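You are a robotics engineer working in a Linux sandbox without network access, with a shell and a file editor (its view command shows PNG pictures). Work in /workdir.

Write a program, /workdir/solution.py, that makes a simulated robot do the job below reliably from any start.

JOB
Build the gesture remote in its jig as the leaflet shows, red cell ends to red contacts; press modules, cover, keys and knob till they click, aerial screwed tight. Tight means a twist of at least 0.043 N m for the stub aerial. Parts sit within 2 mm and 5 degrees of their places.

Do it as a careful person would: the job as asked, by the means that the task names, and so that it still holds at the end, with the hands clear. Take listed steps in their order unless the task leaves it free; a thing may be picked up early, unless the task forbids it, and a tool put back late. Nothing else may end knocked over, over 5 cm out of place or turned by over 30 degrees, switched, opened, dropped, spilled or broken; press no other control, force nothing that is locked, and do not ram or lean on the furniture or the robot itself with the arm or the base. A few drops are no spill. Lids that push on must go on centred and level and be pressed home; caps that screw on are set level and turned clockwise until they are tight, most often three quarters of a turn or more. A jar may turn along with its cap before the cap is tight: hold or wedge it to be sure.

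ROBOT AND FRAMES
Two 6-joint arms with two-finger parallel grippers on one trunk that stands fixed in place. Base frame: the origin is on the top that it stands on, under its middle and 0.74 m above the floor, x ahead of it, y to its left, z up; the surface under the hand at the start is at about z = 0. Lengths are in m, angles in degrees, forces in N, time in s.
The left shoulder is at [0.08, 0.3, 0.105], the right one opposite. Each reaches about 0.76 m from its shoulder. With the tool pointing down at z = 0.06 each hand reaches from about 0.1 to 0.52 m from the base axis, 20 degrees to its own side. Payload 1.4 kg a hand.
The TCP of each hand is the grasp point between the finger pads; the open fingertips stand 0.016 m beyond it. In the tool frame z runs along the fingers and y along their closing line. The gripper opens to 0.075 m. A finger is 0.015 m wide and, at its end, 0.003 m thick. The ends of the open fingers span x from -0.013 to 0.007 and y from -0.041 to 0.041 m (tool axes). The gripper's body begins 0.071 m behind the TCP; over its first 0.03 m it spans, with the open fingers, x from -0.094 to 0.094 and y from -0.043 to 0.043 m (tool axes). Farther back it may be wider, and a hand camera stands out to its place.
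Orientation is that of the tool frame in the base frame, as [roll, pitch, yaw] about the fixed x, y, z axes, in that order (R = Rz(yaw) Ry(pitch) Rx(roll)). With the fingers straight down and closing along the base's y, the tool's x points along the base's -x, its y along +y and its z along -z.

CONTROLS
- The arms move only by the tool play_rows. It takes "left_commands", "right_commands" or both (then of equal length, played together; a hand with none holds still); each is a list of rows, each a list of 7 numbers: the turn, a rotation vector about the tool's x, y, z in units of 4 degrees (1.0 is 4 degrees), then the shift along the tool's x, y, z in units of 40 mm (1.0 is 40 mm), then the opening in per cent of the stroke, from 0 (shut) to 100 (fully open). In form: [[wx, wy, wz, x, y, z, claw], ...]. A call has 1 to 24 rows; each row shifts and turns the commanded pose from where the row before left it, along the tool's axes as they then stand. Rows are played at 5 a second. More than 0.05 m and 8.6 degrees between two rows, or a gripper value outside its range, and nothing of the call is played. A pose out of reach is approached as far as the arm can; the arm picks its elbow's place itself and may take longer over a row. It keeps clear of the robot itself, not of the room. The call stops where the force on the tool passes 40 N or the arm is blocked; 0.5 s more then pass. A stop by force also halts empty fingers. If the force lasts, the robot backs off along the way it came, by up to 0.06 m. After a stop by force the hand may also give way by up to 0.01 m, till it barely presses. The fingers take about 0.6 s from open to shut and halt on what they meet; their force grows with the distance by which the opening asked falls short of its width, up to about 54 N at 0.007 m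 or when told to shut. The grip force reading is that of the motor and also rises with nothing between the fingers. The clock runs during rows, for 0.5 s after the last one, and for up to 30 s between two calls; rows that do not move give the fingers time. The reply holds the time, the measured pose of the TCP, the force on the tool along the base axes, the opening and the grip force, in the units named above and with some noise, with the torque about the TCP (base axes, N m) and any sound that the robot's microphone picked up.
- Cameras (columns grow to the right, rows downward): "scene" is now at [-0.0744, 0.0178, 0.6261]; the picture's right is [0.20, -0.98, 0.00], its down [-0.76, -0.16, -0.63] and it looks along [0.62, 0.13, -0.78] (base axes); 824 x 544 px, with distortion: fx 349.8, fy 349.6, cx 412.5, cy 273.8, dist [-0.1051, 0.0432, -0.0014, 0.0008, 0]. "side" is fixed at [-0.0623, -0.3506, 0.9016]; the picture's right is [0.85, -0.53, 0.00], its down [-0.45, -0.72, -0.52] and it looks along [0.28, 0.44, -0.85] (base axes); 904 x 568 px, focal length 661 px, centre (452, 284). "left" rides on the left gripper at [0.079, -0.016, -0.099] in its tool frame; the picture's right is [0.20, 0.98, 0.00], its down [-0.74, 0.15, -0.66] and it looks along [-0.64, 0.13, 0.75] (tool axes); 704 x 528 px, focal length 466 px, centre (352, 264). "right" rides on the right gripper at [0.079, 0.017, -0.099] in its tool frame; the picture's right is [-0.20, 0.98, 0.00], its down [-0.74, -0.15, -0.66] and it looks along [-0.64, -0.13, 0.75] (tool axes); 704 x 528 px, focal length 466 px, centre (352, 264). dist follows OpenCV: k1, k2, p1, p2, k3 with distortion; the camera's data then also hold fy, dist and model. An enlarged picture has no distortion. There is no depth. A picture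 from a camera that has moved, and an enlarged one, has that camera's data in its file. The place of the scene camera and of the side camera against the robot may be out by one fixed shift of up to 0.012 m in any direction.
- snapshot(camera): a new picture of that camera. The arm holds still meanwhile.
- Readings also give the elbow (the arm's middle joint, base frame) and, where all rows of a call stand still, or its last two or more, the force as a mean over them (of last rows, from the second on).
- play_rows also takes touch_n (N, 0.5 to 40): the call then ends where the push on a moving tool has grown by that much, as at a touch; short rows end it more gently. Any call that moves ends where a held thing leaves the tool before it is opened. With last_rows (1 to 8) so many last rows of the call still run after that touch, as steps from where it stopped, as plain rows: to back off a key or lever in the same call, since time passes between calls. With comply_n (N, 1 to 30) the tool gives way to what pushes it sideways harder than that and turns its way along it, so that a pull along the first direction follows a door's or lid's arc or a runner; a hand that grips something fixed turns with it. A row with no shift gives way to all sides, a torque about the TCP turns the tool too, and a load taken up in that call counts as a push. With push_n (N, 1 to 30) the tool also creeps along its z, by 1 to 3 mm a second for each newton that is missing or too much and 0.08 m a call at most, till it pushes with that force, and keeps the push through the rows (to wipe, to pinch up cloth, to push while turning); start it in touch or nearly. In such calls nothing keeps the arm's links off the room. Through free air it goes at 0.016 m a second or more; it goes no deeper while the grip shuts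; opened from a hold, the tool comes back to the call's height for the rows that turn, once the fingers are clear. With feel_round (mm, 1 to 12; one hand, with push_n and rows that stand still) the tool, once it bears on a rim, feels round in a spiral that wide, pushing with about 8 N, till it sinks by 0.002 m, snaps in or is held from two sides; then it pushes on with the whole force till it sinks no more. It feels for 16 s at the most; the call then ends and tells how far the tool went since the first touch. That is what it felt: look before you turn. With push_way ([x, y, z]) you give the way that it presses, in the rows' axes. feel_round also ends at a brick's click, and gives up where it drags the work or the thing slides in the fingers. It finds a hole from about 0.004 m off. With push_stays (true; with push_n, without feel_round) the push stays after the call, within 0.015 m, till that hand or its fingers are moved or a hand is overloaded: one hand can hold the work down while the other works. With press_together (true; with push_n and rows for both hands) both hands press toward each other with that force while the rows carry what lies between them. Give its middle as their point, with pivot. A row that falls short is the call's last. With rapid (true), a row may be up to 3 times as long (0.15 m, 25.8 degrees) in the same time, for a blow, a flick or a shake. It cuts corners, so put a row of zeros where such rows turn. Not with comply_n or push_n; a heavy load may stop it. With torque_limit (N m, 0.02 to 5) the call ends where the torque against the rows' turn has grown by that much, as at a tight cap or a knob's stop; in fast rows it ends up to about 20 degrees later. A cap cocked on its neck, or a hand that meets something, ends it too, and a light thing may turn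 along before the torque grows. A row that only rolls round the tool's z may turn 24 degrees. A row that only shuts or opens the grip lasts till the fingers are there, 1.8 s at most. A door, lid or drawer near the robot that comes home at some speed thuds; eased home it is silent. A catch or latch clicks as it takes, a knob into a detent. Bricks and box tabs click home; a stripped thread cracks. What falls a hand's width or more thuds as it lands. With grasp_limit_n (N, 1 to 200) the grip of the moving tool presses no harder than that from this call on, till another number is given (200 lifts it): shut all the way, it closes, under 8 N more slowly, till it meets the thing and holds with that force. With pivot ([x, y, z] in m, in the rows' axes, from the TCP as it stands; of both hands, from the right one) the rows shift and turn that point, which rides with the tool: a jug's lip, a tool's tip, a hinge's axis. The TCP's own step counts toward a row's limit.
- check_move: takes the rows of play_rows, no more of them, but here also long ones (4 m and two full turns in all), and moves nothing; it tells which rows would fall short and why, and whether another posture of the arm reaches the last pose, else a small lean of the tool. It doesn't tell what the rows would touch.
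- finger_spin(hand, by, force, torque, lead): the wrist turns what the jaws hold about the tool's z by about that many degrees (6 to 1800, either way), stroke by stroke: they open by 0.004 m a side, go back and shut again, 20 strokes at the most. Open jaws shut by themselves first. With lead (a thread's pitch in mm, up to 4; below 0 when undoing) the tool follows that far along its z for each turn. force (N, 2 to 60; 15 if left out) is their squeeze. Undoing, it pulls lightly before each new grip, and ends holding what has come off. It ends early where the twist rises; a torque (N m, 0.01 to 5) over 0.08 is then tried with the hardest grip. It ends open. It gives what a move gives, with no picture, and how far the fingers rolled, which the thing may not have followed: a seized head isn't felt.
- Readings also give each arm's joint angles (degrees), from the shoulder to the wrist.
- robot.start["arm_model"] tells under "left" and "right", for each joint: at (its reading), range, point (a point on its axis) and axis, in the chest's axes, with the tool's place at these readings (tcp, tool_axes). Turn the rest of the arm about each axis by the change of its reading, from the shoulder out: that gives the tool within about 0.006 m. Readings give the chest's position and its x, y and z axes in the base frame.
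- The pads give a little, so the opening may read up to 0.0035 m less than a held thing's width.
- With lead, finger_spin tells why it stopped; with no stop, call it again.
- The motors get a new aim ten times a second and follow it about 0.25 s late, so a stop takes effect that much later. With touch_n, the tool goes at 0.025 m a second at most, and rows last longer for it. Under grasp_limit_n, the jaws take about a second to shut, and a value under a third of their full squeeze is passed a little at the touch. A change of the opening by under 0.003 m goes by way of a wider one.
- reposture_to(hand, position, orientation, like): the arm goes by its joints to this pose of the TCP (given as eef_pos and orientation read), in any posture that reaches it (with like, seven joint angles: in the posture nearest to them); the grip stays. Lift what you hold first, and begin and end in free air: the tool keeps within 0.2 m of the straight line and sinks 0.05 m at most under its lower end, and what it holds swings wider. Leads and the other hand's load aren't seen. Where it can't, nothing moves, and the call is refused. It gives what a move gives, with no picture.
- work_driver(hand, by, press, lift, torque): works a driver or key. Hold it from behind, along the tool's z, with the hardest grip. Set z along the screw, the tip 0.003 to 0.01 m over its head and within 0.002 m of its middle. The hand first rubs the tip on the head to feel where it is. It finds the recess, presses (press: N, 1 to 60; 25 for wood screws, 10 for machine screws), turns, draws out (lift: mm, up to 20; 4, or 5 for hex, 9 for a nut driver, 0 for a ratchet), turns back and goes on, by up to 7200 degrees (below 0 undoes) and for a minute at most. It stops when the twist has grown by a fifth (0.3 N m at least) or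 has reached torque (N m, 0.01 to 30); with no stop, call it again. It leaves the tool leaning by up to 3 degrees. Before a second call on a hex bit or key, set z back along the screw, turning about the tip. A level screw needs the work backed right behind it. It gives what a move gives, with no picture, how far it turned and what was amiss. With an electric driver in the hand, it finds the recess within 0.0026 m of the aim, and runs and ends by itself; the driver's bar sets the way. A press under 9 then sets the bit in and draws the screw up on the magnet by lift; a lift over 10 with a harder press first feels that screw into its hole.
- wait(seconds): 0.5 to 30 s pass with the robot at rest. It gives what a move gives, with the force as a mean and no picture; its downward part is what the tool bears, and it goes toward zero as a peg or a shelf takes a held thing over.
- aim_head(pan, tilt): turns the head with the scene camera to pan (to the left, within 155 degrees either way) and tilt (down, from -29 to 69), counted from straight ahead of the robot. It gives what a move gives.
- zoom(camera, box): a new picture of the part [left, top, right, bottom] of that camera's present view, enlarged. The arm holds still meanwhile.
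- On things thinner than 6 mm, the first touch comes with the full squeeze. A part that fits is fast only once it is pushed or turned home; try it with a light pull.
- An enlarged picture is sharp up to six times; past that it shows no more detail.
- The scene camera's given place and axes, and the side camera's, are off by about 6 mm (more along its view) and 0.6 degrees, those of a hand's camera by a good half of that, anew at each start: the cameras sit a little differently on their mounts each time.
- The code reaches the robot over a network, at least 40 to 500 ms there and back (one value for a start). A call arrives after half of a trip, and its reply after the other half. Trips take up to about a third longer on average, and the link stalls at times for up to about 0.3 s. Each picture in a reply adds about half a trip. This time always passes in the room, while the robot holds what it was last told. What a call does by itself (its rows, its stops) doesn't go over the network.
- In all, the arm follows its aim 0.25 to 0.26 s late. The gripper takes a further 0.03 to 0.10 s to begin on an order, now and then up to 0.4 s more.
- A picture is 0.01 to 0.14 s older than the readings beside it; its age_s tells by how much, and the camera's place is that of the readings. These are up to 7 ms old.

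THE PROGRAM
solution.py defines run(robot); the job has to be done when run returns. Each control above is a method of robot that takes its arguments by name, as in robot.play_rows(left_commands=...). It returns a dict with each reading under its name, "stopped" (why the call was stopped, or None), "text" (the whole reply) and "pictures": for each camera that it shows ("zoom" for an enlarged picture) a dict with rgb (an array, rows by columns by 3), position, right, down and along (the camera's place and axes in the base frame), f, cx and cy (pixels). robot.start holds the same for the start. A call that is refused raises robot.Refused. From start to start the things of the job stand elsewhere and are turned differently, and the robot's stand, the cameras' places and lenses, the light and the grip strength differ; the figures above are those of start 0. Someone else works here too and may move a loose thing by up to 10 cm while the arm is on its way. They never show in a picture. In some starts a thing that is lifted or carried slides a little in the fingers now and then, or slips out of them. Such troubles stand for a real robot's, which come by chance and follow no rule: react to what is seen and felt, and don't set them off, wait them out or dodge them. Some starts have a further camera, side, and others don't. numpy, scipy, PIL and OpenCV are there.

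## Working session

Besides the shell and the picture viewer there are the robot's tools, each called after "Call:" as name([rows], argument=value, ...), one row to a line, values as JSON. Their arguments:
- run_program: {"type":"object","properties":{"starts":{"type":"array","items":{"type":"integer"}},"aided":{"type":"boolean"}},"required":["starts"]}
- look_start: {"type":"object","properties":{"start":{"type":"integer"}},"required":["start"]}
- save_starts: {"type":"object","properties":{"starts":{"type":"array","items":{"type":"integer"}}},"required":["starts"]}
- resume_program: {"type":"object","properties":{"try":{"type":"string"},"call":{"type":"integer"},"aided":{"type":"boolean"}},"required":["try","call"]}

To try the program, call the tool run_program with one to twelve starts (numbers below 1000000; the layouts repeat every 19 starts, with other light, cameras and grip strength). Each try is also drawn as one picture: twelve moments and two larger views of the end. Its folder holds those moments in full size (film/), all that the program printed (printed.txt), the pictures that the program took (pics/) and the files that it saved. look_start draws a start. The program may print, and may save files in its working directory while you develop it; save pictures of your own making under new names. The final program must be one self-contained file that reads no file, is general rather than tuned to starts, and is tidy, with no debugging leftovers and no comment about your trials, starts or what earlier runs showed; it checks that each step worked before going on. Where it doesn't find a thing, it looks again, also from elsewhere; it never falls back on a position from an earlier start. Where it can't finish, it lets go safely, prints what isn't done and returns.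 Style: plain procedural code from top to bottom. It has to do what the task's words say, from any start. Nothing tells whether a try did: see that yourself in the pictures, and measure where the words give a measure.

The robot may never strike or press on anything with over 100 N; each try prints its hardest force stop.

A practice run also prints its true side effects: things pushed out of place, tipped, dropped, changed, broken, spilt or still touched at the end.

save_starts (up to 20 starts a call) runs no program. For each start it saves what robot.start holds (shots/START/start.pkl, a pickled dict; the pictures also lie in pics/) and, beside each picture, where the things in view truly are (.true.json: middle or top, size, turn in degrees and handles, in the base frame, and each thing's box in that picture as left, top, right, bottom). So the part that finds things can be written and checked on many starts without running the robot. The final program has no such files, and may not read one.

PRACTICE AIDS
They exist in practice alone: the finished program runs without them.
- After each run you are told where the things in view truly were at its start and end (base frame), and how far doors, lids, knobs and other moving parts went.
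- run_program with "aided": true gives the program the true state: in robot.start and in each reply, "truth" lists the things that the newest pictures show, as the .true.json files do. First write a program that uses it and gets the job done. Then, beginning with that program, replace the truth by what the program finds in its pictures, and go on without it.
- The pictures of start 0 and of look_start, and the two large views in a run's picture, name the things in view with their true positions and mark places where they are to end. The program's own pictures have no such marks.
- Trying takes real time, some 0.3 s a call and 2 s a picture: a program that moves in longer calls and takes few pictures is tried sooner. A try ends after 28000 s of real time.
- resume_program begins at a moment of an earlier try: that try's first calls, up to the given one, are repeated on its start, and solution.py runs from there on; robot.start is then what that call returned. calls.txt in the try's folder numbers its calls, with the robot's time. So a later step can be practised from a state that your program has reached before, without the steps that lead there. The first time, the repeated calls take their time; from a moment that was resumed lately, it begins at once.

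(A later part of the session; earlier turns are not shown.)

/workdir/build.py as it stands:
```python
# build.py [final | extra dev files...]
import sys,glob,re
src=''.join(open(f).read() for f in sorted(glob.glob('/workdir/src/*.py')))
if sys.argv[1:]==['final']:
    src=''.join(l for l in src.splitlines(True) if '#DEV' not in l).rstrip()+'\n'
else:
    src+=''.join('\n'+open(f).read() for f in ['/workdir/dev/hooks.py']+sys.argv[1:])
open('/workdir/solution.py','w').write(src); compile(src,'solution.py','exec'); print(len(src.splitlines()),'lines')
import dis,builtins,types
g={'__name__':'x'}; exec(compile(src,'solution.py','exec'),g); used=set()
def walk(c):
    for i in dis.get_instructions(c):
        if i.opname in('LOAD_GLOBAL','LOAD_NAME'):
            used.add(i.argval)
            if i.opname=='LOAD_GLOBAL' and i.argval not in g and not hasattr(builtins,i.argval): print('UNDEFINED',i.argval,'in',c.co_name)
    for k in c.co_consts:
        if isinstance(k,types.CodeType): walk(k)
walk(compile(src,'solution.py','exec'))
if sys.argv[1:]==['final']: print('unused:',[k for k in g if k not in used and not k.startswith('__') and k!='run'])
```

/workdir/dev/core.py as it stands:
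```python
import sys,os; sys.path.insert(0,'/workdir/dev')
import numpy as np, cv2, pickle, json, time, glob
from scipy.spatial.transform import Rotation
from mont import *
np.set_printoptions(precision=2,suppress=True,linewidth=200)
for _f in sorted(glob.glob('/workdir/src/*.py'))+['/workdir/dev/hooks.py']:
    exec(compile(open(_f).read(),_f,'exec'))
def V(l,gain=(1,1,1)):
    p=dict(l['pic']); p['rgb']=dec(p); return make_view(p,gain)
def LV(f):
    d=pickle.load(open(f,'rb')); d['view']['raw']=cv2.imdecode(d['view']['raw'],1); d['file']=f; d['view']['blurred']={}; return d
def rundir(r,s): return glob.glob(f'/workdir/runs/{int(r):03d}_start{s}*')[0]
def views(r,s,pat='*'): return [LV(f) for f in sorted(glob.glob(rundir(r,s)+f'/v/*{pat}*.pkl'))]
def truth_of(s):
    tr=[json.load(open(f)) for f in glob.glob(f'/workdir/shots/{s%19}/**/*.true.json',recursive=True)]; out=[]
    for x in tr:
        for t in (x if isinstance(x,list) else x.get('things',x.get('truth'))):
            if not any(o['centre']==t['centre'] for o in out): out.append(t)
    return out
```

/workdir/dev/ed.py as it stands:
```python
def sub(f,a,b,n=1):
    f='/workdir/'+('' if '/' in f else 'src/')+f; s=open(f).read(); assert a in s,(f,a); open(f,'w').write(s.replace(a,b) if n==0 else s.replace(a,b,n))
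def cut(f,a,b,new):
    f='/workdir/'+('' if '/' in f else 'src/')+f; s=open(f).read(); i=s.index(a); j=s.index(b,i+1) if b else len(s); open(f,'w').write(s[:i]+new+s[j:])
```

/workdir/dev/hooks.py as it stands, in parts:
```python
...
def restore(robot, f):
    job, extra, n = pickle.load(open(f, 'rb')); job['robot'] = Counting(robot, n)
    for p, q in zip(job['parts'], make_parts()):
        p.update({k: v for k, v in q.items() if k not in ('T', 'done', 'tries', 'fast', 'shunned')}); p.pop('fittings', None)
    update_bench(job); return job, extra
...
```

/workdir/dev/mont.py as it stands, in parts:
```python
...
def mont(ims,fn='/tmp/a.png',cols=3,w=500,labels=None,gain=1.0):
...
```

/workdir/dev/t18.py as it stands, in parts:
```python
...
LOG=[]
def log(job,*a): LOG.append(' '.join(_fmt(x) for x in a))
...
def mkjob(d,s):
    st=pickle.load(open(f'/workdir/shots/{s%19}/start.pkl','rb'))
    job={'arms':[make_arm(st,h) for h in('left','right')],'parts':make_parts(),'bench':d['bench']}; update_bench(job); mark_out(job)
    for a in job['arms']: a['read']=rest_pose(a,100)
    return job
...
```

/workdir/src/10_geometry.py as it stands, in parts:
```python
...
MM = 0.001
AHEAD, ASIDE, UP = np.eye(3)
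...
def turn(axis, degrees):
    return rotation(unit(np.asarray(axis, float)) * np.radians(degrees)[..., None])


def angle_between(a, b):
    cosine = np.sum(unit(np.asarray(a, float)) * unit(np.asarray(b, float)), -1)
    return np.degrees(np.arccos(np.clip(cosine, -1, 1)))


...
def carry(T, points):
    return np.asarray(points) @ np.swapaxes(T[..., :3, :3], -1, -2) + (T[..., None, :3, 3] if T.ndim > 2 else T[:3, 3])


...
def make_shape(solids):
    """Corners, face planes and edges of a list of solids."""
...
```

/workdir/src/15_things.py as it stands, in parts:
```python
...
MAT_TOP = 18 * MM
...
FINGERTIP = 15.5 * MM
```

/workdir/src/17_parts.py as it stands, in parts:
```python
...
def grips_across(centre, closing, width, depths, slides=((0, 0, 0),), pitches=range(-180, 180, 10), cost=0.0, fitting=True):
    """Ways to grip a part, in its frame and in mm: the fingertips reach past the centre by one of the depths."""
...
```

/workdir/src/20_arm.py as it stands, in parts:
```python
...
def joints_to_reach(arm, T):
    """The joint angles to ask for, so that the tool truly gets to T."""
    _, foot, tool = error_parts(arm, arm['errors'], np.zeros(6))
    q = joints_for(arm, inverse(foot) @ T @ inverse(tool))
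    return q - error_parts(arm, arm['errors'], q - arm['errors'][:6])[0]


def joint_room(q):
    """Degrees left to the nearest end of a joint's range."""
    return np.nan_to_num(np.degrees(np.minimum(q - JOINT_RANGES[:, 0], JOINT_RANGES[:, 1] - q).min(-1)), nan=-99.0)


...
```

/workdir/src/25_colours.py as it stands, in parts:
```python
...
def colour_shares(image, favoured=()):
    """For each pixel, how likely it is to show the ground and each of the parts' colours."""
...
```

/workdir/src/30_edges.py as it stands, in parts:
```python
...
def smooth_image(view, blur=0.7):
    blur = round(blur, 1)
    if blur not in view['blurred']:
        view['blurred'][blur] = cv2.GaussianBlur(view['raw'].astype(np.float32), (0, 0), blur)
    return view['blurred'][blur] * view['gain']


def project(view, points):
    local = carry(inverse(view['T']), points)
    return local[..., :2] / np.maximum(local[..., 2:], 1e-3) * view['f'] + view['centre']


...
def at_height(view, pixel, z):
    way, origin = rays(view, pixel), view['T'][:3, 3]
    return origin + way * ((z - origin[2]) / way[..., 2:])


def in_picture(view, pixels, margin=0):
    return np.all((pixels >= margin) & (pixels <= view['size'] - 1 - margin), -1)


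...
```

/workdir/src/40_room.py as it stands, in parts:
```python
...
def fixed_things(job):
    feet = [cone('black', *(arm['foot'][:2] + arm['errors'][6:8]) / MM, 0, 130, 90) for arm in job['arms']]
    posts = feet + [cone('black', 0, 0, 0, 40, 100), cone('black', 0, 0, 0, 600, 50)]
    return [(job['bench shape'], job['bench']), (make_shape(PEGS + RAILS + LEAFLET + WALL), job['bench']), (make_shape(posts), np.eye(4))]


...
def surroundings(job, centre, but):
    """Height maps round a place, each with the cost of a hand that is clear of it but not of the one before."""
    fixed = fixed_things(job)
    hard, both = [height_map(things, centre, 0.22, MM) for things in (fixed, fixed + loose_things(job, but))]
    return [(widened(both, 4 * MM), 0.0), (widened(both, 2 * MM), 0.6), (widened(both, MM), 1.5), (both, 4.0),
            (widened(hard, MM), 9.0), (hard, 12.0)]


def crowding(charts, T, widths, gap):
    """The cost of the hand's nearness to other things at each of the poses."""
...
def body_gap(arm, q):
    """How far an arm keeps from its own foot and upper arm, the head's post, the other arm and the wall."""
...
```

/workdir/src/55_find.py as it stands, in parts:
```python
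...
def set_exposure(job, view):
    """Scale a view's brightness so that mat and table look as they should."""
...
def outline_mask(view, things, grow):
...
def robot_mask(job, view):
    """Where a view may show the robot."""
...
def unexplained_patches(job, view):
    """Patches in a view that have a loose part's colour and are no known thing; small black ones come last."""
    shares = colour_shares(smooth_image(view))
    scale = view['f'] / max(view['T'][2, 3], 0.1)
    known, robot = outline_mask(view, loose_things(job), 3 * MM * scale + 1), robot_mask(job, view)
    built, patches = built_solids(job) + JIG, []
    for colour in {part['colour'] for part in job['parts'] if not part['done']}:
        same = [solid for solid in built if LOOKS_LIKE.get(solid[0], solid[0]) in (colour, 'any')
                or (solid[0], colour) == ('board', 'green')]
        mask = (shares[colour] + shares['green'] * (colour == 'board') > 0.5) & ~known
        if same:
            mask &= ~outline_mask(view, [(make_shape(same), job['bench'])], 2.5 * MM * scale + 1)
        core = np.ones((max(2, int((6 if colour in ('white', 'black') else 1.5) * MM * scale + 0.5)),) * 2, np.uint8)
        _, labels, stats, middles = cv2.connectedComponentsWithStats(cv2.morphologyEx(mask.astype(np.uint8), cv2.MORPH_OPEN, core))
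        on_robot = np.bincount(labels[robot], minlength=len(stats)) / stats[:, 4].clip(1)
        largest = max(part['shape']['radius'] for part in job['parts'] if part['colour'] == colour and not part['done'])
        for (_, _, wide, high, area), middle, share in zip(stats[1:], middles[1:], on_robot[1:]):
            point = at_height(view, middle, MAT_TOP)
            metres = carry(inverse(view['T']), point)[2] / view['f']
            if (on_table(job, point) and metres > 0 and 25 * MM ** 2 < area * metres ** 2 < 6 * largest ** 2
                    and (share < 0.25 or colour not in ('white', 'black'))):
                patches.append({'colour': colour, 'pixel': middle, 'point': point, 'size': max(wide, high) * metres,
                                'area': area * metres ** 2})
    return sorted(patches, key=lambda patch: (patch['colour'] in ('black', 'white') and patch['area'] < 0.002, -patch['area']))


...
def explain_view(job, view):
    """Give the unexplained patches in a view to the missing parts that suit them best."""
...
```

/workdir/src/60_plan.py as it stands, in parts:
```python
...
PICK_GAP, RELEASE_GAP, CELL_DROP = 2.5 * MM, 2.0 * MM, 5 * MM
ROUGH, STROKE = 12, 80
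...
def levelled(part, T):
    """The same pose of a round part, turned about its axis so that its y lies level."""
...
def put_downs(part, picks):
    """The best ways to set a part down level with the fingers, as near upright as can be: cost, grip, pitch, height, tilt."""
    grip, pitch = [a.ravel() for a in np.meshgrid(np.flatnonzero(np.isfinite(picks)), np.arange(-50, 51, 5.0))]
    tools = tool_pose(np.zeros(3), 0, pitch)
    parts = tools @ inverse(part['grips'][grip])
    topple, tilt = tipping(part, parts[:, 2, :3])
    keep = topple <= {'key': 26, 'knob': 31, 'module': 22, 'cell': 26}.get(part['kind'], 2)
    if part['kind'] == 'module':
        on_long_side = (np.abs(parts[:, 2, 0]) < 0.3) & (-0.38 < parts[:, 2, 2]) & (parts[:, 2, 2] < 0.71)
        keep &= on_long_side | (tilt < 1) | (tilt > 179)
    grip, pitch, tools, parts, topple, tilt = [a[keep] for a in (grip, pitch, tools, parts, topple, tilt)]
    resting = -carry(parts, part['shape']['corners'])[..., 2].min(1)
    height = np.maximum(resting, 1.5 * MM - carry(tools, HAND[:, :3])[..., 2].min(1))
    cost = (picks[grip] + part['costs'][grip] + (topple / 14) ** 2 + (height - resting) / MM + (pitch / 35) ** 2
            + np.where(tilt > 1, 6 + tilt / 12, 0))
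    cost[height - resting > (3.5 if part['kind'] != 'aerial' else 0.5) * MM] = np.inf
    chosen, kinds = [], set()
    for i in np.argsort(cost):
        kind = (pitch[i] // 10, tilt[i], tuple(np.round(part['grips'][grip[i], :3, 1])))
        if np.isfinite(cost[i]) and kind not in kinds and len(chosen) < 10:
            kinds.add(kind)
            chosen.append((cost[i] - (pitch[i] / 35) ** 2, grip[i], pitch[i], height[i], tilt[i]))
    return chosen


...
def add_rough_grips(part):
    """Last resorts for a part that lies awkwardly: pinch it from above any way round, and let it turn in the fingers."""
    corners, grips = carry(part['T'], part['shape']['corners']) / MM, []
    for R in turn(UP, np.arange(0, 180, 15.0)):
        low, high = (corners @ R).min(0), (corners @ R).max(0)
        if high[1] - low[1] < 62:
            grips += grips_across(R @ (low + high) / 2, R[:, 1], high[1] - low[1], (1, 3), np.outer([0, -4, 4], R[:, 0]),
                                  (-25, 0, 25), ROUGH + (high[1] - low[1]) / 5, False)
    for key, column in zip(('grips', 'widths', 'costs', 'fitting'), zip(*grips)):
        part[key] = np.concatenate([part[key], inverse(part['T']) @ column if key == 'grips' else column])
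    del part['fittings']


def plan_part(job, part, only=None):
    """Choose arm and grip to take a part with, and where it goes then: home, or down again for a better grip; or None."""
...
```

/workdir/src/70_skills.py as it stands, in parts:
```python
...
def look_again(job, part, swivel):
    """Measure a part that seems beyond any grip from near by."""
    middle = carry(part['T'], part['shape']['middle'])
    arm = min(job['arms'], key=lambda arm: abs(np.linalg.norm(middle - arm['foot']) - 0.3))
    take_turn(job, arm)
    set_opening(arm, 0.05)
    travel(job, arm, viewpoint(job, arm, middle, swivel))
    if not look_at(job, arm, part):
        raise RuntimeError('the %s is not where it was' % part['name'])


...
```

View /tmp/a.png

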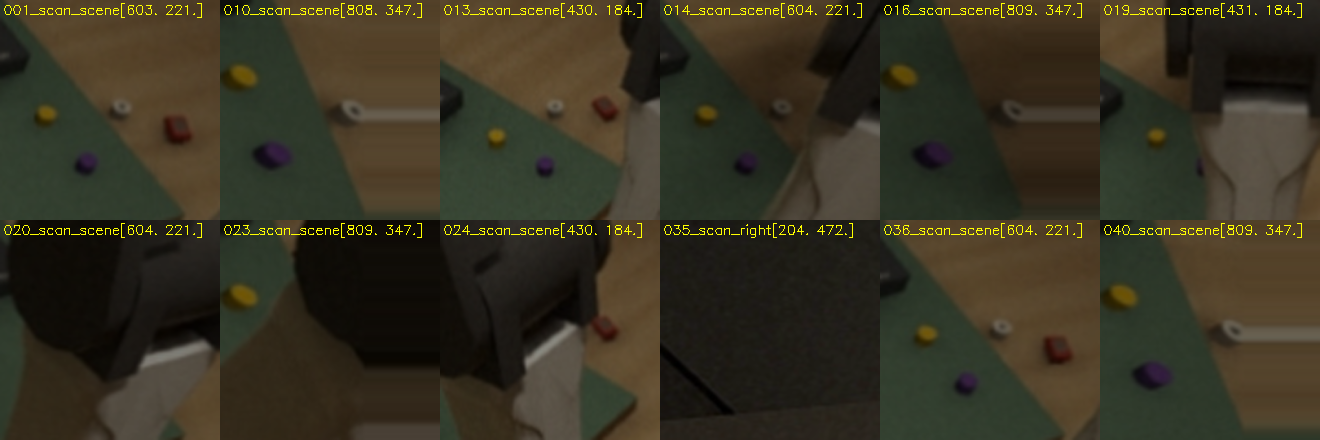

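```bash
cd /workdir && cat > /tmp/t.py <<'EOF'
import sys; sys.path.insert(0,'/workdir/dev')
from t18 import *
ims=[];lab=[]
for run,s in [(21,x) for x in (40,41,45,47,48,49,50,51)]+[(20,x) for x in (20,21,22,23,26,38)]:
    tr=[t for t in truth_of(s) if 'white' in t['name']]
    if not tr: print(s,'no white truth'); continue
    c=np.array(tr[0]['centre']); out=[]
    fs=sorted(glob.glob(rundir(run,s)+'/v/*scan_scene*'))[:3]
    for f in fs:
        d=LV(f); v=d['view']; px=project(v,c); job=mkjob(d,s)
        if not in_picture(v,px[None],8)[0]: continue
        sh=colour_shares(smooth_image(v))['white']; x,y=np.round(px).astype(int); w=sh[y-7:y+8,x-7:x+8]
        sh2=colour_shares(smooth_image(v),('white',))['white'][y-7:y+8,x-7:x+8]
        P=[p for p in unexplained_patches(job,v) if p['colour']=='white']
        out.append('%d/%d px %s n%d'%((w>.5).sum(),(sh2>.5).sum(),any(np.linalg.norm(p['pixel']-px)<6 for p in P),len(P)))
        if f==fs[0]:
            im=np.clip(v['raw']*v['gain'],0,255).astype(np.uint8)[y-7:y+8,x-7:x+8]
            ims.append(cv2.resize(np.hstack([im,np.dstack([w*255]*3).astype(np.uint8)]),None,fx=7,fy=7,interpolation=cv2.INTER_NEAREST)); lab.append(str(s))
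    print(s,tr[0]['tilt'],c,out)
mont(ims,cols=5,w=210,labels=lab)
EOF
python /tmp/t.py
```

```text
40 0 [ 0.16 -0.14  0.01] ['11/13 px False n4']
41 0 [ 0.09 -0.09  0.01] ['46/56 px True n2', '47/61 px True n3', '50/62 px True n3']
45 0 [ 0.31 -0.26  0.02] ['42/61 px True n2', '43/59 px True n1']
47 0 [ 0.34 -0.44  0.02] ['28/34 px False n4', '25/30 px False n1']
48 0 [ 0.22 -0.27  0.02] ['65/85 px False n2', '77/101 px False n1', '56/66 px False n5']
49 180 [ 0.33 -0.61  0.01] ['17/50 px False n1', '8/44 px False n2', '17/51 px False n1']
50 0 [ 0.29 -0.42  0.01] ['40/59 px True n2', '26/37 px True n1']
51 86 [ 0.26 -0.39  0.01] ['1/8 px False n5', '0/48 px False n1', '13/23 px False n2']
20 0 [ 0.16 -0.26  0.01] ['22/36 px False n4', '50/60 px True n1']
21 0 [ 0.16 -0.14  0.01] ['51/66 px False n1', '52/70 px False n1', '32/44 px False n2']
22 0 [ 0.09 -0.09  0.01] ['74/100 px True n1', '79/102 px True n4', '79/99 px True n6']
23 0 [ 0.26 -0.07  0.02] ['63/70 px False n7', '38/49 px False n6', '81/94 px True n2']
26 0 [ 0.31 -0.26  0.02] ['38/48 px True n1', '33/47 px False n5', '34/48 px True n1']
38 0 [0.16 0.12 0.01] ['55/74 px True n3']
```

View /tmp/a.png

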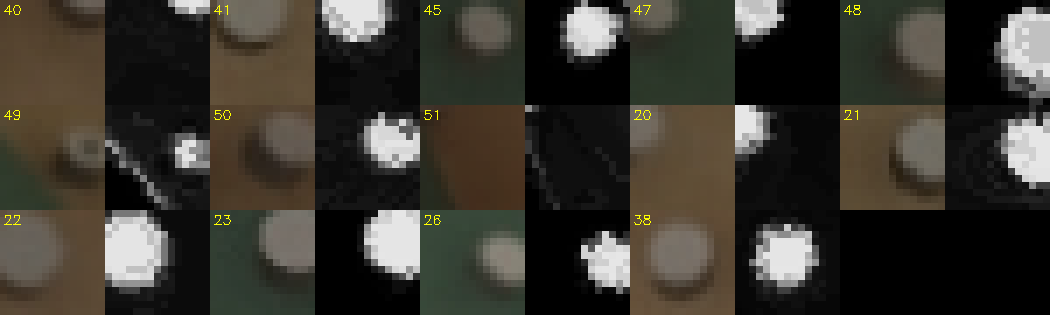

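```bash
cd /workdir && cat > /tmp/t.py <<'EOF'
import sys; sys.path.insert(0,'/workdir/dev')
from t18 import *
ims=[];lab=[]
for run,s in [(21,x) for x in (47,48,49,50,51)]+[(20,x) for x in (21,23)]:
    print(s,[l.strip()[:90] for l in open(rundir(run,s)+'/log.txt') if 'found white' in l or 'found buzzer' in l or 'UNSEEN' in l][:5])
    c=np.array([t for t in truth_of(s) if 'white' in t['name']][0]['centre']); out=[]
    for f in sorted(glob.glob(rundir(run,s)+'/v/*scan_scene*'))[:9]:
        d=LV(f); v=d['view']; px=project(v,c); job=mkjob(d,s)
        if not in_picture(v,px[None],8)[0]: continue
        P=[p for p in unexplained_patches(job,v) if p['colour']=='white']
        out.append(os.path.basename(f)[:3]+':%d'%any(np.linalg.norm(p['pixel']-px)<16 for p in P))
    print('   ',out)
    k=0
    for f in sorted(glob.glob(rundir(run,s)+'/v/*close*')):
        d=LV(f); v=d['view']; px=project(v,c)
        if in_picture(v,px[None],40)[0] and k<2 and v['camera']=='scene':
            job=mkjob(d,s); set_exposure(job,v); LOG.clear(); k+=1
            for p in job['parts']: p['done']=p['name']!='white key'
            P=[p for p in unexplained_patches(job,v) if p['colour']=='white']
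            explain_view(job,v); print('   ',os.path.basename(f),len(P),[l[:150] for l in LOG][:3])
            im=np.clip(v['raw']*v['gain'],0,255).astype(np.uint8); ims.append(cv2.getRectSubPix(im,(240,240),tuple(map(float,px)))); lab.append('%d %s'%(s,os.path.basename(f)[:3]))
mont(ims,cols=7,w=180,labels=lab)
EOF
python /tmp/t.py
```

```text
47 ['14    5 found white key [358.2 -433.4 24.2] 0.12 0.64 0.71', '14   17 found buzzer [494.1 -121.9 25.2] 0.08 0.87 0.82']
    ['001:1', '012:1']
    002_close_black.pkl 1 ['  search white key [(176, 0.63, 0.72, 0), (74, 0.19, 0.74, 91), (78, 0.24, 0.72, 89), (120, 0.44, 0.64, 180)]', 'found white key [358.2 -433.4 24.2] 0.16 0.63 0.72']
    009_close_yellow.pkl 1 ['  search white key [(168, 0.61, 0.7, 0), (59, 0.15, 0.66, 92), (65, 0.18, 0.68, 90), (108, 0.4, 0.62, 180)]', 'found white key [358.2 -433.3 24.1] 0.19 0.61 0.70']
48 ['13   10 found white key [216.3 -275.6 24.1] 0.16 0.71 0.83', '130   37 UNSEEN cell', '307   52 UNSEEN screen module', '438   63 UNSEEN buzzer', '628   75 found buzzer [312.9 280.5 25.7] 1.18 0.89 0.55']
    ['001:1', '012:1', '014:1', '015:1', '017:1', '018:1', '019:1', '021:1', '022:1']
    004_close_blue.pkl 1 ['  search white key [(236, 0.71, 0.84, 0), (98, 0.23, 0.79, 92), (166, 0.5, 0.76, 180), (81, 0.16, 0.82, 90)]', 'found white key [216.3 -275.6 24.1] 0.16 0.71 0.84']
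    009_close_red.pkl 1 ['  search white key [(237, 0.71, 0.84, 0), (87, 0.18, 0.77, 91), (165, 0.5, 0.76, 180), (74, 0.15, 0.72, 92)]', 'found white key [216.3 -275.5 24.1] 0.12 0.71 0.84']
49 ['123   36 UNSEEN buzzer', '280   49 found buzzer [138.5 -187.9 6.7] 0.64 0.74 0.54', '284   49 UNSEEN buzzer', '284   50 found buzzer [162.9 -115.4 7.0] 0.76 0.71 0.77', '307   53 UNSEEN white key']
    ['001:0', '010:1', '013:0', '014:0', '016:0', '019:0', '020:0', '023:0', '024:0']
    002_close_black.pkl 0 []
    006_close_red.pkl 0 []
50 ['12    7 found white key [291.1 -426.4 6.1] 0.22 0.75 0.75', '193   45 UNSEEN buzzer', '304   52 found buzzer [506.2 -18.9 25.2] 0.06 0.85 0.41']
    ['001:1', '016:1', '019:1', '024:1', '027:1', '032:1']
    009_close_red.pkl 1 ['  search white key [(227, 0.71, 0.73, 0), (43, 0.15, 0.39, 90), (78, 0.19, 0.67, 92), (164, 0.54, 0.66, 180)]', 'found white key [291.2 -426.5 6.1] 0.29 0.71 0.73']
    010_close_yellow.pkl 1 ['  search white key [(228, 0.72, 0.73, 0), (41, 0.15, 0.38, 89), (81, 0.21, 0.67, 91), (161, 0.53, 0.66, 180)]', 'found white key [291.2 -426.4 6.1] 0.21 0.72 0.73']
51 ['14    5 found buzzer [455.9 -99.1 25.2] 0.03 0.87 0.95', '143   35 UNSEEN white key', '257   42 found white key [280.4 -376.3 8.9] 85.70 0.62 0.90']
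    ['001:1', '013:0', '014:0', '017:1', '021:0', '022:0', '024:0', '026:0', '028:0']
    005_close_red.pkl 0 []
    012_close_white.pkl 0 []
21 ['13    8 found buzzer [449.7 120.2 25.2] 0.17 0.89 0.85', '13   11 found white key [159.8 -151.2 6.0] 0.16 0.65 0.76']
    ['001:1', '066:1', '068:1', '070:1', '072:1', '074:1', '076:1', '078:1', '080:1']
    005_close_red.pkl 1 ['  search white key [(198, 0.66, 0.75, 0), (56, 0.15, 0.58, 90), (60, 0.17, 0.58, 90)]', 'found white key [159.8 -151.2 6.0] 0.15 0.66 0.75']
23 ['13    6 found white key [257.4 -74.7 24.1] 0.38 0.77 0.97', '33   18 found buzzer [221.8 215.7 25.3] 0.39 0.83 0.87']
    ['001:1', '011:1', '014:1', '099:1']
    002_close_black.pkl 1 ['  search white key [(244, 0.77, 0.97, 0), (123, 0.34, 0.95, 91), (186, 0.61, 0.88, 180), (127, 0.39, 0.9, 92)]', 'found white key [257.4 -74.7 24.1] 0.38 0.77 0.97']
    100_close_black.pkl 1 ['  search white key [(248, 0.78, 0.97, 0), (115, 0.3, 0.96, 93), (190, 0.62, 0.89, 180), (101, 0.28, 0.9, 92)]', 'found white key [257.4 -74.8 24.1] 0.30 0.78 0.97']
```

View /tmp/a.png

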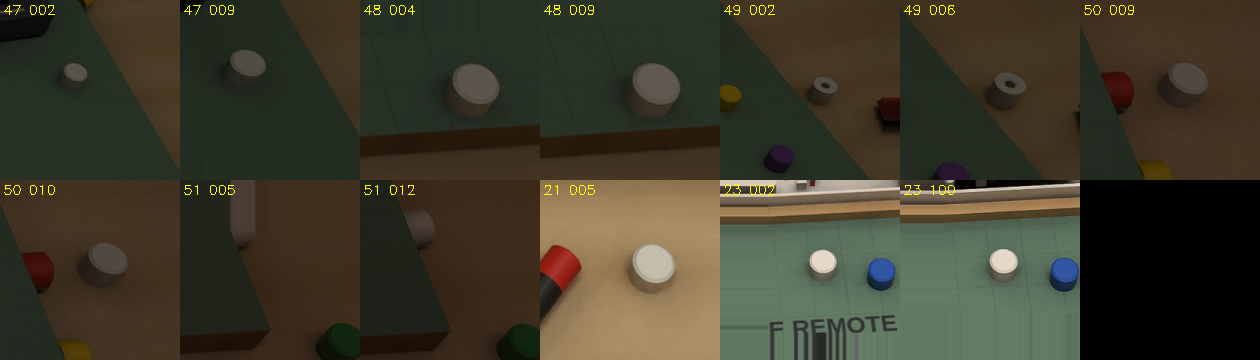

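```bash
cd /workdir && cat > /tmp/e.py <<'EOF'
import sys; sys.path.insert(0,'dev')
from ed import *
sub('src/55_find.py',"""        core = np.ones((max(2, int((6 if colour in ('white', 'black') else 1.5) * MM * scale + 0.5)),) * 2, np.uint8)
""","""        core = np.ones((max(2, int({'white': 3, 'black': 6}.get(colour, 1.5) * MM * scale + 0.5)),) * 2, np.uint8)
""")
sub('src/60_plan.py',"""    corners, grips = carry(part['T'], part['shape']['corners']) / MM, []
    for R in turn(UP, np.arange(0, 180, 15.0)):
        low, high = (corners @ R).min(0), (corners @ R).max(0)
        if high[1] - low[1] < 62:
            grips += grips_across(R @ (low + high) / 2, R[:, 1], high[1] - low[1], (1, 3), np.outer([0, -4, 4], R[:, 0]),
                                  (-25, 0, 25), ROUGH + (high[1] - low[1]) / 5, False)
""","""    corners, grips = carry(part['T'], part['shape']['corners']) / MM, []
    narrowest = np.ptp(corners @ turn(UP, np.arange(180.0)), axis=1)[:, 1].argmin()
    for off in range(-75, 91, 15):
        R = turn(UP, narrowest + off)
        low, high = (corners @ R).min(0), (corners @ R).max(0)
        length, width, _ = high - low
        if width < 62:
            slides = np.outer([0, -0.17, 0.17] + [-0.35, 0.35] * (off == 0), length * R[:, 0])
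            grips += grips_across(R @ (low + high) / 2, R[:, 1], width, (1, 3), slides, range(-30, 31, 15), ROUGH + width / 3, False)
""")
EOF
python /tmp/e.py; cat > /tmp/t.py <<'EOF'
import sys; sys.path.insert(0,'/workdir/dev')
from t18 import *
ims=[];lab=[]
for run,s,name,col in [(21,x,'buzzer','black') for x in (48,49,50)]+[(21,x,'white','white') for x in (49,51)]:
    c=np.array([t for t in truth_of(s) if name in t['name']][0]['centre']); out=[]; print(s,name,c)
    for f in sorted(glob.glob(rundir(run,s)+'/v/*scan_scene*'))[:9]:
        d=LV(f); v=d['view']; px=project(v,c); job=mkjob(d,s)
        if not in_picture(v,px[None],8)[0]: continue
        P=[p for p in unexplained_patches(job,v) if p['colour']==col]
        out.append(os.path.basename(f)[:3]+':%d/%d'%(any(np.linalg.norm(p['pixel']-px)<16 for p in P),len(P)))
        if len(out)<3 and col=='black':
            im=np.clip(v['raw']*v['gain'],0,255).astype(np.uint8); ims.append(cv2.resize(cv2.getRectSubPix(im,(80,80),tuple(map(float,px))),None,fx=3,fy=3)); lab.append('%d %s'%(s,os.path.basename(f)[:3]))
    print('   ',out)
    k=0
    for f in sorted(glob.glob(rundir(run,s)+'/v/*close*')):
        d=LV(f); v=d['view']; px=project(v,c)
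        if in_picture(v,px[None],40)[0] and k<2 and v['camera']=='scene':
            job=mkjob(d,s); set_exposure(job,v); LOG.clear(); k+=1
            for p in job['parts']: p['done']=name not in p['name']
            P=[p for p in unexplained_patches(job,v) if p['colour']==col]
            explain_view(job,v); print('   ',os.path.basename(f),len(P),[l[:150] for l in LOG][:3])
            im=np.clip(v['raw']*v['gain'],0,255).astype(np.uint8)
            if col=='black': ims.append(cv2.getRectSubPix(im,(240,240),tuple(map(float,px)))); lab.append('%d %s'%(s,os.path.basename(f)[:3]))
mont(ims,cols=6,w=200,labels=lab)
EOF
python /tmp/t.py
```

```text
48 buzzer [0.32 0.28 0.03]
    ['001:1/6', '012:1/5', '014:0/9', '015:1/12', '017:1/8', '018:0/12', '019:1/27', '021:1/19', '022:0/18']
    011_close_red.pkl 2 ['  search buzzer [(185, 0.2, 0.94, 1), (142, 0.17, 0.79, 0), (165, 0.15, 0.95, 80), (153, 0.13, 0.91, 80), (170, 0.18, 0.92, 179), (180, 0.18, 0.95, 17', '  search buzzer [(105, 0.13, 0.7, 0), (143, 0.18, 0.85, 78), (108, 0.1, 0.79, 79), (91, 0.09, 0.69, 0), (94, 0.1, 0.69, 178), (103, 0.19, 0.62, 179)]']
49 buzzer [ 0.15 -0.18  0.01]
    ['001:0/6', '010:0/4', '013:0/7', '014:0/11', '016:0/4', '019:0/12', '020:0/16', '023:0/5', '024:0/19']
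    009_close_red.pkl 3 ['  search buzzer [(31, 0.06, 0.6, 0), (40, 0.09, 0.71, 0), (38, 0.06, 0.72, 80), (41, 0.07, 0.81, 79), (35, 0.08, 0.63, 180), (36, 0.06, 0.7, 179)]', '  search buzzer [(118, 0.32, 0.79, 80), (92, 0.13, 0.68, 0), (86, 0.12, 0.66, 0), (117, 0.2, 0.79, 81), (83, 0.11, 0.65, 179), (107, 0.19, 0.68, 180)]', 'found buzzer [174.5 -260.9 7.4] 79.99 0.32 0.79']
50 buzzer [ 0.5  -0.01  0.03]
    ['001:1/8', '013:1/7', '016:1/9', '019:1/11', '022:1/10', '024:1/12', '027:1/28', '030:1/28', '032:1/32']
    012_close_black.pkl 0 []
    015_close_black.pkl 0 []
49 white [ 0.33 -0.61  0.01]
    ['001:1/3', '010:1/1', '013:0/0', '014:1/1', '016:1/3', '019:0/0', '020:0/3', '023:0/2', '024:0/1']
    002_close_black.pkl 2 ['  search white key [(156, 0.59, 0.61, 0), (108, 0.41, 0.6, 177), (28, 0.23, 0.2, 91), (76, 0.25, 0.58, 87)]', 'found white key [326.1 -617.4 6.2] 179.95 0.59 0.61']
    006_close_red.pkl 2 ['  search white key [(155, 0.61, 0.59, 0), (148, 0.56, 0.61, 180), (28, 0.15, 0.26, 91), (35, 0.22, 0.28, 90)]', 'found white key [326.2 -617.4 6.2] 179.93 0.61 0.59']
51 white [ 0.26 -0.39  0.01]
    ['001:1/12', '013:0/15', '014:1/10', '017:1/8', '021:0/10', '022:1/12', '024:1/11', '026:0/13', '028:1/10']
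    005_close_red.pkl 0 []
    012_close_white.pkl 1 ['  search white key [(42, 0.18, 0.49, 91), (28, 0.12, 0.29, 91), (43, 0.21, 0.53, 92), (26, 0.13, 0.25, 90), (62, 0.32, 0.56, 0), (18, 0.17, 0.12, 0)]']
```

View /tmp/a.png

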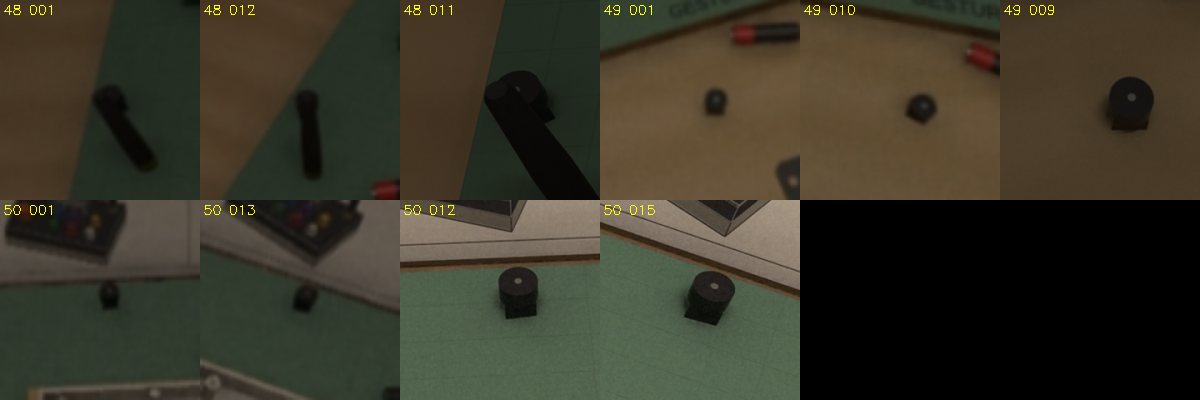

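```bash
cd /workdir && cat > /tmp/t.py <<'EOF'
import sys; sys.path.insert(0,'/workdir/dev')
from t18 import *
ims=[];lab=[]
for s,pat in [(49,'001_'),(49,'009_'),(50,'012_'),(50,'015_')]:
    c=np.array([t for t in truth_of(s) if 'buzzer' in t['name']][0]['centre'])
    d=LV(glob.glob(rundir(21,s)+f'/v/{pat}*')[0]); v=d['view']; px=project(v,c); job=mkjob(d,s); g0=v['gain'].copy(); set_exposure(job,v)
    sh=colour_shares(smooth_image(v)); n=40 if pat=='001_' else 200
    crop=lambda a: cv2.resize(cv2.getRectSubPix(np.ascontiguousarray(a.astype(np.float32)),(n,n),tuple(map(float,px))),(200,200),interpolation=cv2.INTER_NEAREST)
    im=np.clip(v['raw']*v['gain'],0,255)
    ims+= [np.hstack([np.dstack([crop(im[...,k]) for k in range(3)]),np.dstack([crop(sh[k]*255) for k in ('wood','black','white')]),np.dstack([crop(robot_mask(job,v)*255.)]*3)]).astype(np.uint8)]; lab.append('%d %s'%(s,pat))
    dark=crop(im.sum(2)); y,x=np.nonzero(dark<np.percentile(dark,6)); col=np.dstack([crop(im[...,k]) for k in range(3)])
    print(s,pat,g0,v['gain'],'dark px',np.percentile(col[y,x],[20,50,90],axis=0).round().tolist(),'ground',np.median(col.reshape(-1,3),0))
mont(ims,cols=2,w=600,labels=lab)
EOF
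python /tmp/t.py
```

```text
49 001_ [0.49 0.49 0.49] [0.5 0.5 0.5] dark px [[32.0, 26.0, 20.0], [42.0, 34.0, 25.0], [70.0, 57.0, 41.0]] ground [101.9   82.41  54.8 ]
49 009_ [0.36 0.36 0.36] [0.35 0.36 0.36] dark px [[20.0, 17.0, 11.0], [21.0, 19.0, 17.0], [22.0, 20.0, 18.0]] ground [72.33 58.34 38.74]
50 012_ [1.01 1.02 1.02] [0.99 0.99 1.  ] dark px [[15.0, 18.0, 13.0], [29.0, 27.0, 18.0], [37.0, 32.0, 29.0]] ground [80.02 96.74 75.3 ]
50 015_ [0.97 0.97 0.98] [1.03 1.04 1.04] dark px [[15.0, 18.0, 12.0], [21.0, 25.0, 17.0], [36.0, 32.0, 29.0]] ground [ 83.19 100.64  78.29]
```

View /tmp/a.png

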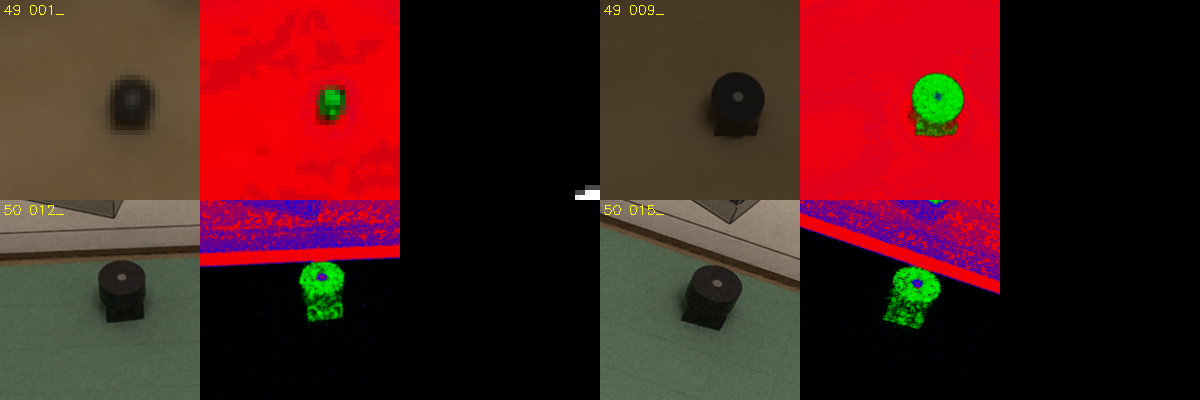

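```bash
cd /workdir && cat > /tmp/e.py <<'EOF'
import sys; sys.path.insert(0,'dev')
from ed import *
sub('src/55_find.py',"""        mask = (shares[colour] + shares['green'] * (colour == 'board') > 0.5) & ~known
        if same:
            mask &= ~outline_mask(view, [(make_shape(same), job['bench'])], 2.5 * MM * scale + 1)
        core = np.ones((max(2, int({'white': 3, 'black': 6}.get(colour, 1.5) * MM * scale + 0.5)),) * 2, np.uint8)
        _, labels, stats, middles = cv2.connectedComponentsWithStats(cv2.morphologyEx(mask.astype(np.uint8), cv2.MORPH_OPEN, core))
""","""        likely = (shares[colour] + shares['green'] * (colour == 'board')) * ~known
        if same:
            likely *= ~outline_mask(view, [(make_shape(same), job['bench'])], 2.5 * MM * scale + 1)
        mask = gaussian_filter(likely, (2.2 if colour in ('white', 'black') else 0.6) * MM * scale) > 0.42
        _, labels, stats, middles = cv2.connectedComponentsWithStats(mask.astype(np.uint8))
""")
EOF
cp src/55_find.py /tmp/55_old.py; cat > /tmp/t2.py <<'EOF'
import sys; sys.path.insert(0,'/workdir/dev')
from t18 import *
COL={'buzzer':'black','white':'white','cell':'red','knob':'orange','tilt':'purple','radio':'red','screen':'blue','green':'green','purple':'purple','cover':'black'}
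hit={k:[0,0] for k in COL}; cnt={}; t0=time.time()
for run,s in [(21,x) for x in (40,41,45,47,48,49,50,51)]+[(20,x) for x in (20,21,22,23,26,38)]:
    tr=truth_of(s)
    for f in sorted(glob.glob(rundir(run,s)+'/v/*scan_scene*'))[:1]+sorted(glob.glob(rundir(run,s)+'/v/*close*'))[:8]:
        d=LV(f); v=d['view']; job=mkjob(d,s); P=unexplained_patches(job,v); close='close' in f
        for p in P: cnt[p['colour'],close]=cnt.get((p['colour'],close),0)+1
        for t in tr:
            k=[k for k in COL if k in t['name']]
            if not k or k[0]=='cover': continue
            k=k[0]; c=np.array(t['centre']); px=project(v,c)
            if in_picture(v,px[None],60 if close else 8)[0]:
                hit[k][1]+=1; hit[k][0]+=any(p['colour']==COL[k] and np.linalg.norm((p['point']-at_height(v,px,MAT_TOP)))<0.03 for p in P)
print(hit,'\n',sorted(cnt.items()),time.time()-t0)
EOF
python /tmp/t2.py; python /tmp/e.py; python /tmp/t2.py
```

```text
{'buzzer': [21, 25], 'white': [28, 28], 'cell': [82, 94], 'knob': [29, 29], 'tilt': [28, 28], 'radio': [24, 24], 'screen': [31, 31], 'green': [25, 25], 'purple': [30, 30], 'cover': [0, 0]} 
 [(('black', False), 110), (('black', True), 193), (('blue', False), 28), (('blue', True), 55), (('board', False), 28), (('board', True), 34), (('green', False), 45), (('green', True), 16), (('orange', False), 14), (('orange', True), 21), (('purple', False), 29), (('purple', True), 44), (('red', False), 69), (('red', True), 107), (('white', False), 42), (('white', True), 91), (('yellow', False), 12), (('yellow', True), 22)] 53.31982135772705
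{'buzzer': [24, 25], 'white': [28, 28], 'cell': [82, 94], 'knob': [29, 29], 'tilt': [28, 28], 'radio': [24, 24], 'screen': [31, 31], 'green': [25, 25], 'purple': [30, 30], 'cover': [0, 0]} 
 [(('black', False), 154), (('black', True), 345), (('blue', False), 29), (('blue', True), 55), (('board', False), 28), (('board', True), 35), (('green', False), 88), (('green', True), 24), (('orange', False), 18), (('orange', True), 23), (('purple', False), 30), (('purple', True), 44), (('red', False), 69), (('red', True), 108), (('white', False), 22), (('white', True), 54), (('yellow', False), 14), (('yellow', True), 26)] 58.60611033439636
```

```bash
cd /workdir && sed -i "s/\* MM \* scale) > 0.42/* MM * scale) > 0.5/" src/55_find.py && python /tmp/t2.py; cat > /tmp/t.py <<'EOF'
import sys; sys.path.insert(0,'/workdir/dev')
from t13 import *
class R: start={}; Refused=ValueError
def show(job,p):
    t=time.time(); pl=plan_part(job,p)
    if pl is None: add_rough_grips(p); pl=plan_part(job,p); print('rough',end=' ')
    if pl is None: print(p['name'],'none'); return
    g=p['grips'][pl['grip']]; a=pl['from']@g; b=pl['to']@g
    print(p['name'],pl['arm']['side'],round(pl['cost'],1),pl['home'],'w %.1f'%(p['widths'][pl['grip']]*1000),'tilts %.0f %.0f'%(angle_between(a[:3,2],-UP),angle_between(b[:3,2],-UP)),'tip',(carry(g,FINGERTIP*UP)*1000).round(),'ends %.0f'%angle_between(pl['to'][:3,2],UP),np.degrees(joints_to_reach(pl['arm'],a)).round(),'gap %.0f'%(body_gap(pl['arm'],joints_to_reach(pl['arm'],a))*1000),'%.1fs'%(time.time()-t))
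for s in (48,50):
    job,_=restore(R,glob.glob(f'runs/021_start{s}/cp/*calibrated*')[0]); show(job,job['parts'][4-1]); show(job,job['parts'][4])
job,_=restore(R,sorted(glob.glob('runs/021_start48/cp/*cell*'))[0]); p=job['parts'][2]; print(p['T'],job['arms'][0]['errors'][6:12]*1000,job['arms'][0]['foot']); show(job,p)
EOF
python /tmp/t.py
```

```text
{'buzzer': [24, 25], 'white': [27, 28], 'cell': [82, 94], 'knob': [29, 29], 'tilt': [28, 28], 'radio': [24, 24], 'screen': [31, 31], 'green': [25, 25], 'purple': [30, 30], 'cover': [0, 0]} 
 [(('black', False), 111), (('black', True), 289), (('blue', False), 28), (('blue', True), 55), (('board', False), 28), (('board', True), 35), (('green', False), 66), (('green', True), 17), (('orange', False), 17), (('orange', True), 21), (('purple', False), 29), (('purple', True), 44), (('red', False), 69), (('red', True), 108), (('white', False), 23), (('white', True), 37), (('yellow', False), 13), (('yellow', True), 23)] 57.923603773117065
board left 1.1 True w 41.0 tilts 10 10 tip [ -8. -18.   5.] ends 0 [-21.  24.  91.  58.   8.  67.] gap 218 0.0s
rough screen module left 37.4 False w 54.5 tilts 0 30 tip [ 4.  7. 11.] ends 19 [ -73.   50.   55.   72.   -1. -103.] gap 34 0.8s
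board left 1.1 True w 41.0 tilts 10 10 tip [ -8. -18.   5.] ends 0 [-20.  25.  90.  60.   9.  68.] gap 219 0.0s
rough screen module right 35.7 False w 53.9 tilts 0 30 tip [ 2.  6. 11.] ends 12 [ 21. -21. 145.  51.  -3.  32.] gap 38 0.8s
[[-0.26  0.97 -0.    0.11]
 [-0.97 -0.26 -0.    0.3 ]
 [-0.    0.    1.    0.01]
 [ 0.    0.    0.    1.  ]] [ 3.04 -7.48  2.26 11.7   5.45  0.79] [0.06 0.3  0.  ]
rough cell none
```

```bash
cd /workdir && cat > /tmp/e.py <<'EOF'
import sys; sys.path.insert(0,'dev')
from ed import *
sub('src/60_plan.py',"keep &= on_long_side | (tilt < 1) | (tilt > 179)","keep &= on_long_side | (tilt < 1) | (tilt > 179) | (part['costs'][grip] >= ROUGH)")
sub('src/70_skills.py',"""    arm = min(job['arms'], key=lambda arm: abs(np.linalg.norm(middle - arm['foot']) - 0.3))
""","""    arm = min(job['arms'], key=lambda arm: abs(np.linalg.norm(middle - arm['foot']) - 0.35))
""")
EOF
python /tmp/e.py; python /tmp/t.py; rm -rf runs/*/pics; python build.py
```

```text
board left 1.1 True w 41.0 tilts 10 10 tip [ -8. -18.   5.] ends 0 [-21.  24.  91.  58.   8.  67.] gap 218 0.0s
rough screen module right 32.9 False w 24.3 tilts 0 0 tip [-0.  2.  7.] ends 39 [ 35. -15. 141.  54.   2.  65.] gap 45 0.7s
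board left 1.1 True w 41.0 tilts 10 10 tip [ -8. -18.   5.] ends 0 [-20.  25.  90.  60.   9.  68.] gap 219 0.0s
rough screen module right 35.7 False w 53.9 tilts 0 30 tip [ 2.  6. 11.] ends 12 [ 21. -21. 145.  51.  -3.  32.] gap 38 0.9s
[[-0.26  0.97 -0.    0.11]
 [-0.97 -0.26 -0.    0.3 ]
 [-0.    0.    1.    0.01]
 [ 0.    0.    0.    1.  ]] [ 3.04 -7.48  2.26 11.7   5.45  0.79] [0.06 0.3  0.  ]
rough cell none
2382 lines
```

```bash
cd /workdir && sed -i "s|/ MM, 0, 130, 90) for arm in job\['arms'\]\]|/ MM, 0, 70, 76) for arm in job['arms']]|" src/40_room.py && grep -n "feet = " src/40_room.py && cat >> /tmp/t.py <<'EOF'
T=levelled(p,p['T']); tools=(T@p['turns'])[:,None]@p['grips']; w=np.broadcast_to(p['widths'],tools.shape[:2])
us=(angle_between(tools[..., :3, 2], -UP) < 60) & (np.abs(tools[..., 2, 1]) < 0.7)
cr=crowding(surroundings(job,T[:3,3],p),tools[us],w[us],PICK_GAP); X=tools[us][np.isfinite(cr)]; W=w[us][np.isfinite(cr)]; print(len(X))
for a in job['arms']:
    q=joints_to_reach(a,X); ok=joint_room(q)>0; g=body_gap(a,q[ok]); print(a['side'],ok.sum())
    for i in np.argsort(-g)[:4]: print('  gap %.0f'%(g[i]*1000),W[ok][i],np.degrees(q[ok][i]).round(),'tilt %.0f'%angle_between(X[ok][i][:3,2],-UP),X[ok][i][:3,:3].T.round(1).tolist())
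EOF
python /tmp/t.py
```

```text
24:    feet = [cone('black', *(arm['foot'][:2] + arm['errors'][6:8]) / MM, 0, 70, 76) for arm in job['arms']]
board left 1.1 True w 41.0 tilts 10 10 tip [ -8. -18.   5.] ends 0 [-21.  24.  91.  58.   8.  67.] gap 218 0.0s
rough screen module right 32.9 False w 24.3 tilts 0 0 tip [-0.  2.  7.] ends 39 [ 35. -15. 141.  54.   2.  65.] gap 45 0.7s
board left 1.1 True w 41.0 tilts 10 10 tip [ -8. -18.   5.] ends 0 [-20.  25.  90.  60.   9.  68.] gap 219 0.0s
screen module right 5.9 False w 50.0 tilts 19 15 tip [0. 2. 3.] ends 5 [ 33. -41. 154.  45.   6.  28.] gap 19 0.5s
[[-0.26  0.97 -0.    0.11]
 [-0.97 -0.26 -0.    0.3 ]
 [-0.    0.    1.    0.01]
 [ 0.    0.    0.    1.  ]] [ 3.04 -7.48  2.26 11.7   5.45  0.79] [0.06 0.3  0.  ]
rough cell none
108
left 104
  gap -11 0.04831845808894792 [  2. -23. 151.  64.  -5. -15.] tilt 15 [[-0.9, -0.3, 0.2], [-0.2, 1.0, 0.1], [-0.2, 0.1, -1.0]]
  gap -12 0.04357171814958906 [ 24.   2. 143.  63.   2.  -7.] tilt 30 [[-0.8, -0.4, 0.5], [-0.5, 0.9, -0.0], [-0.4, -0.2, -0.9]]
  gap -12 0.04357171814958906 [ 20. -40. 155.  63.  -1. -12.] tilt 0 [[-0.9, -0.5, 0.0], [-0.5, 0.9, -0.0], [0.0, 0.0, -1.0]]
  gap -12 0.04357171814958906 [ 24.   2. 143.  63.   2.  -7.] tilt 30 [[-0.8, -0.4, 0.5], [-0.5, 0.9, -0.0], [-0.4, -0.2, -0.9]]
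right 0
```

```bash
cd /workdir && python build.py
```

```text
2382 lines
```

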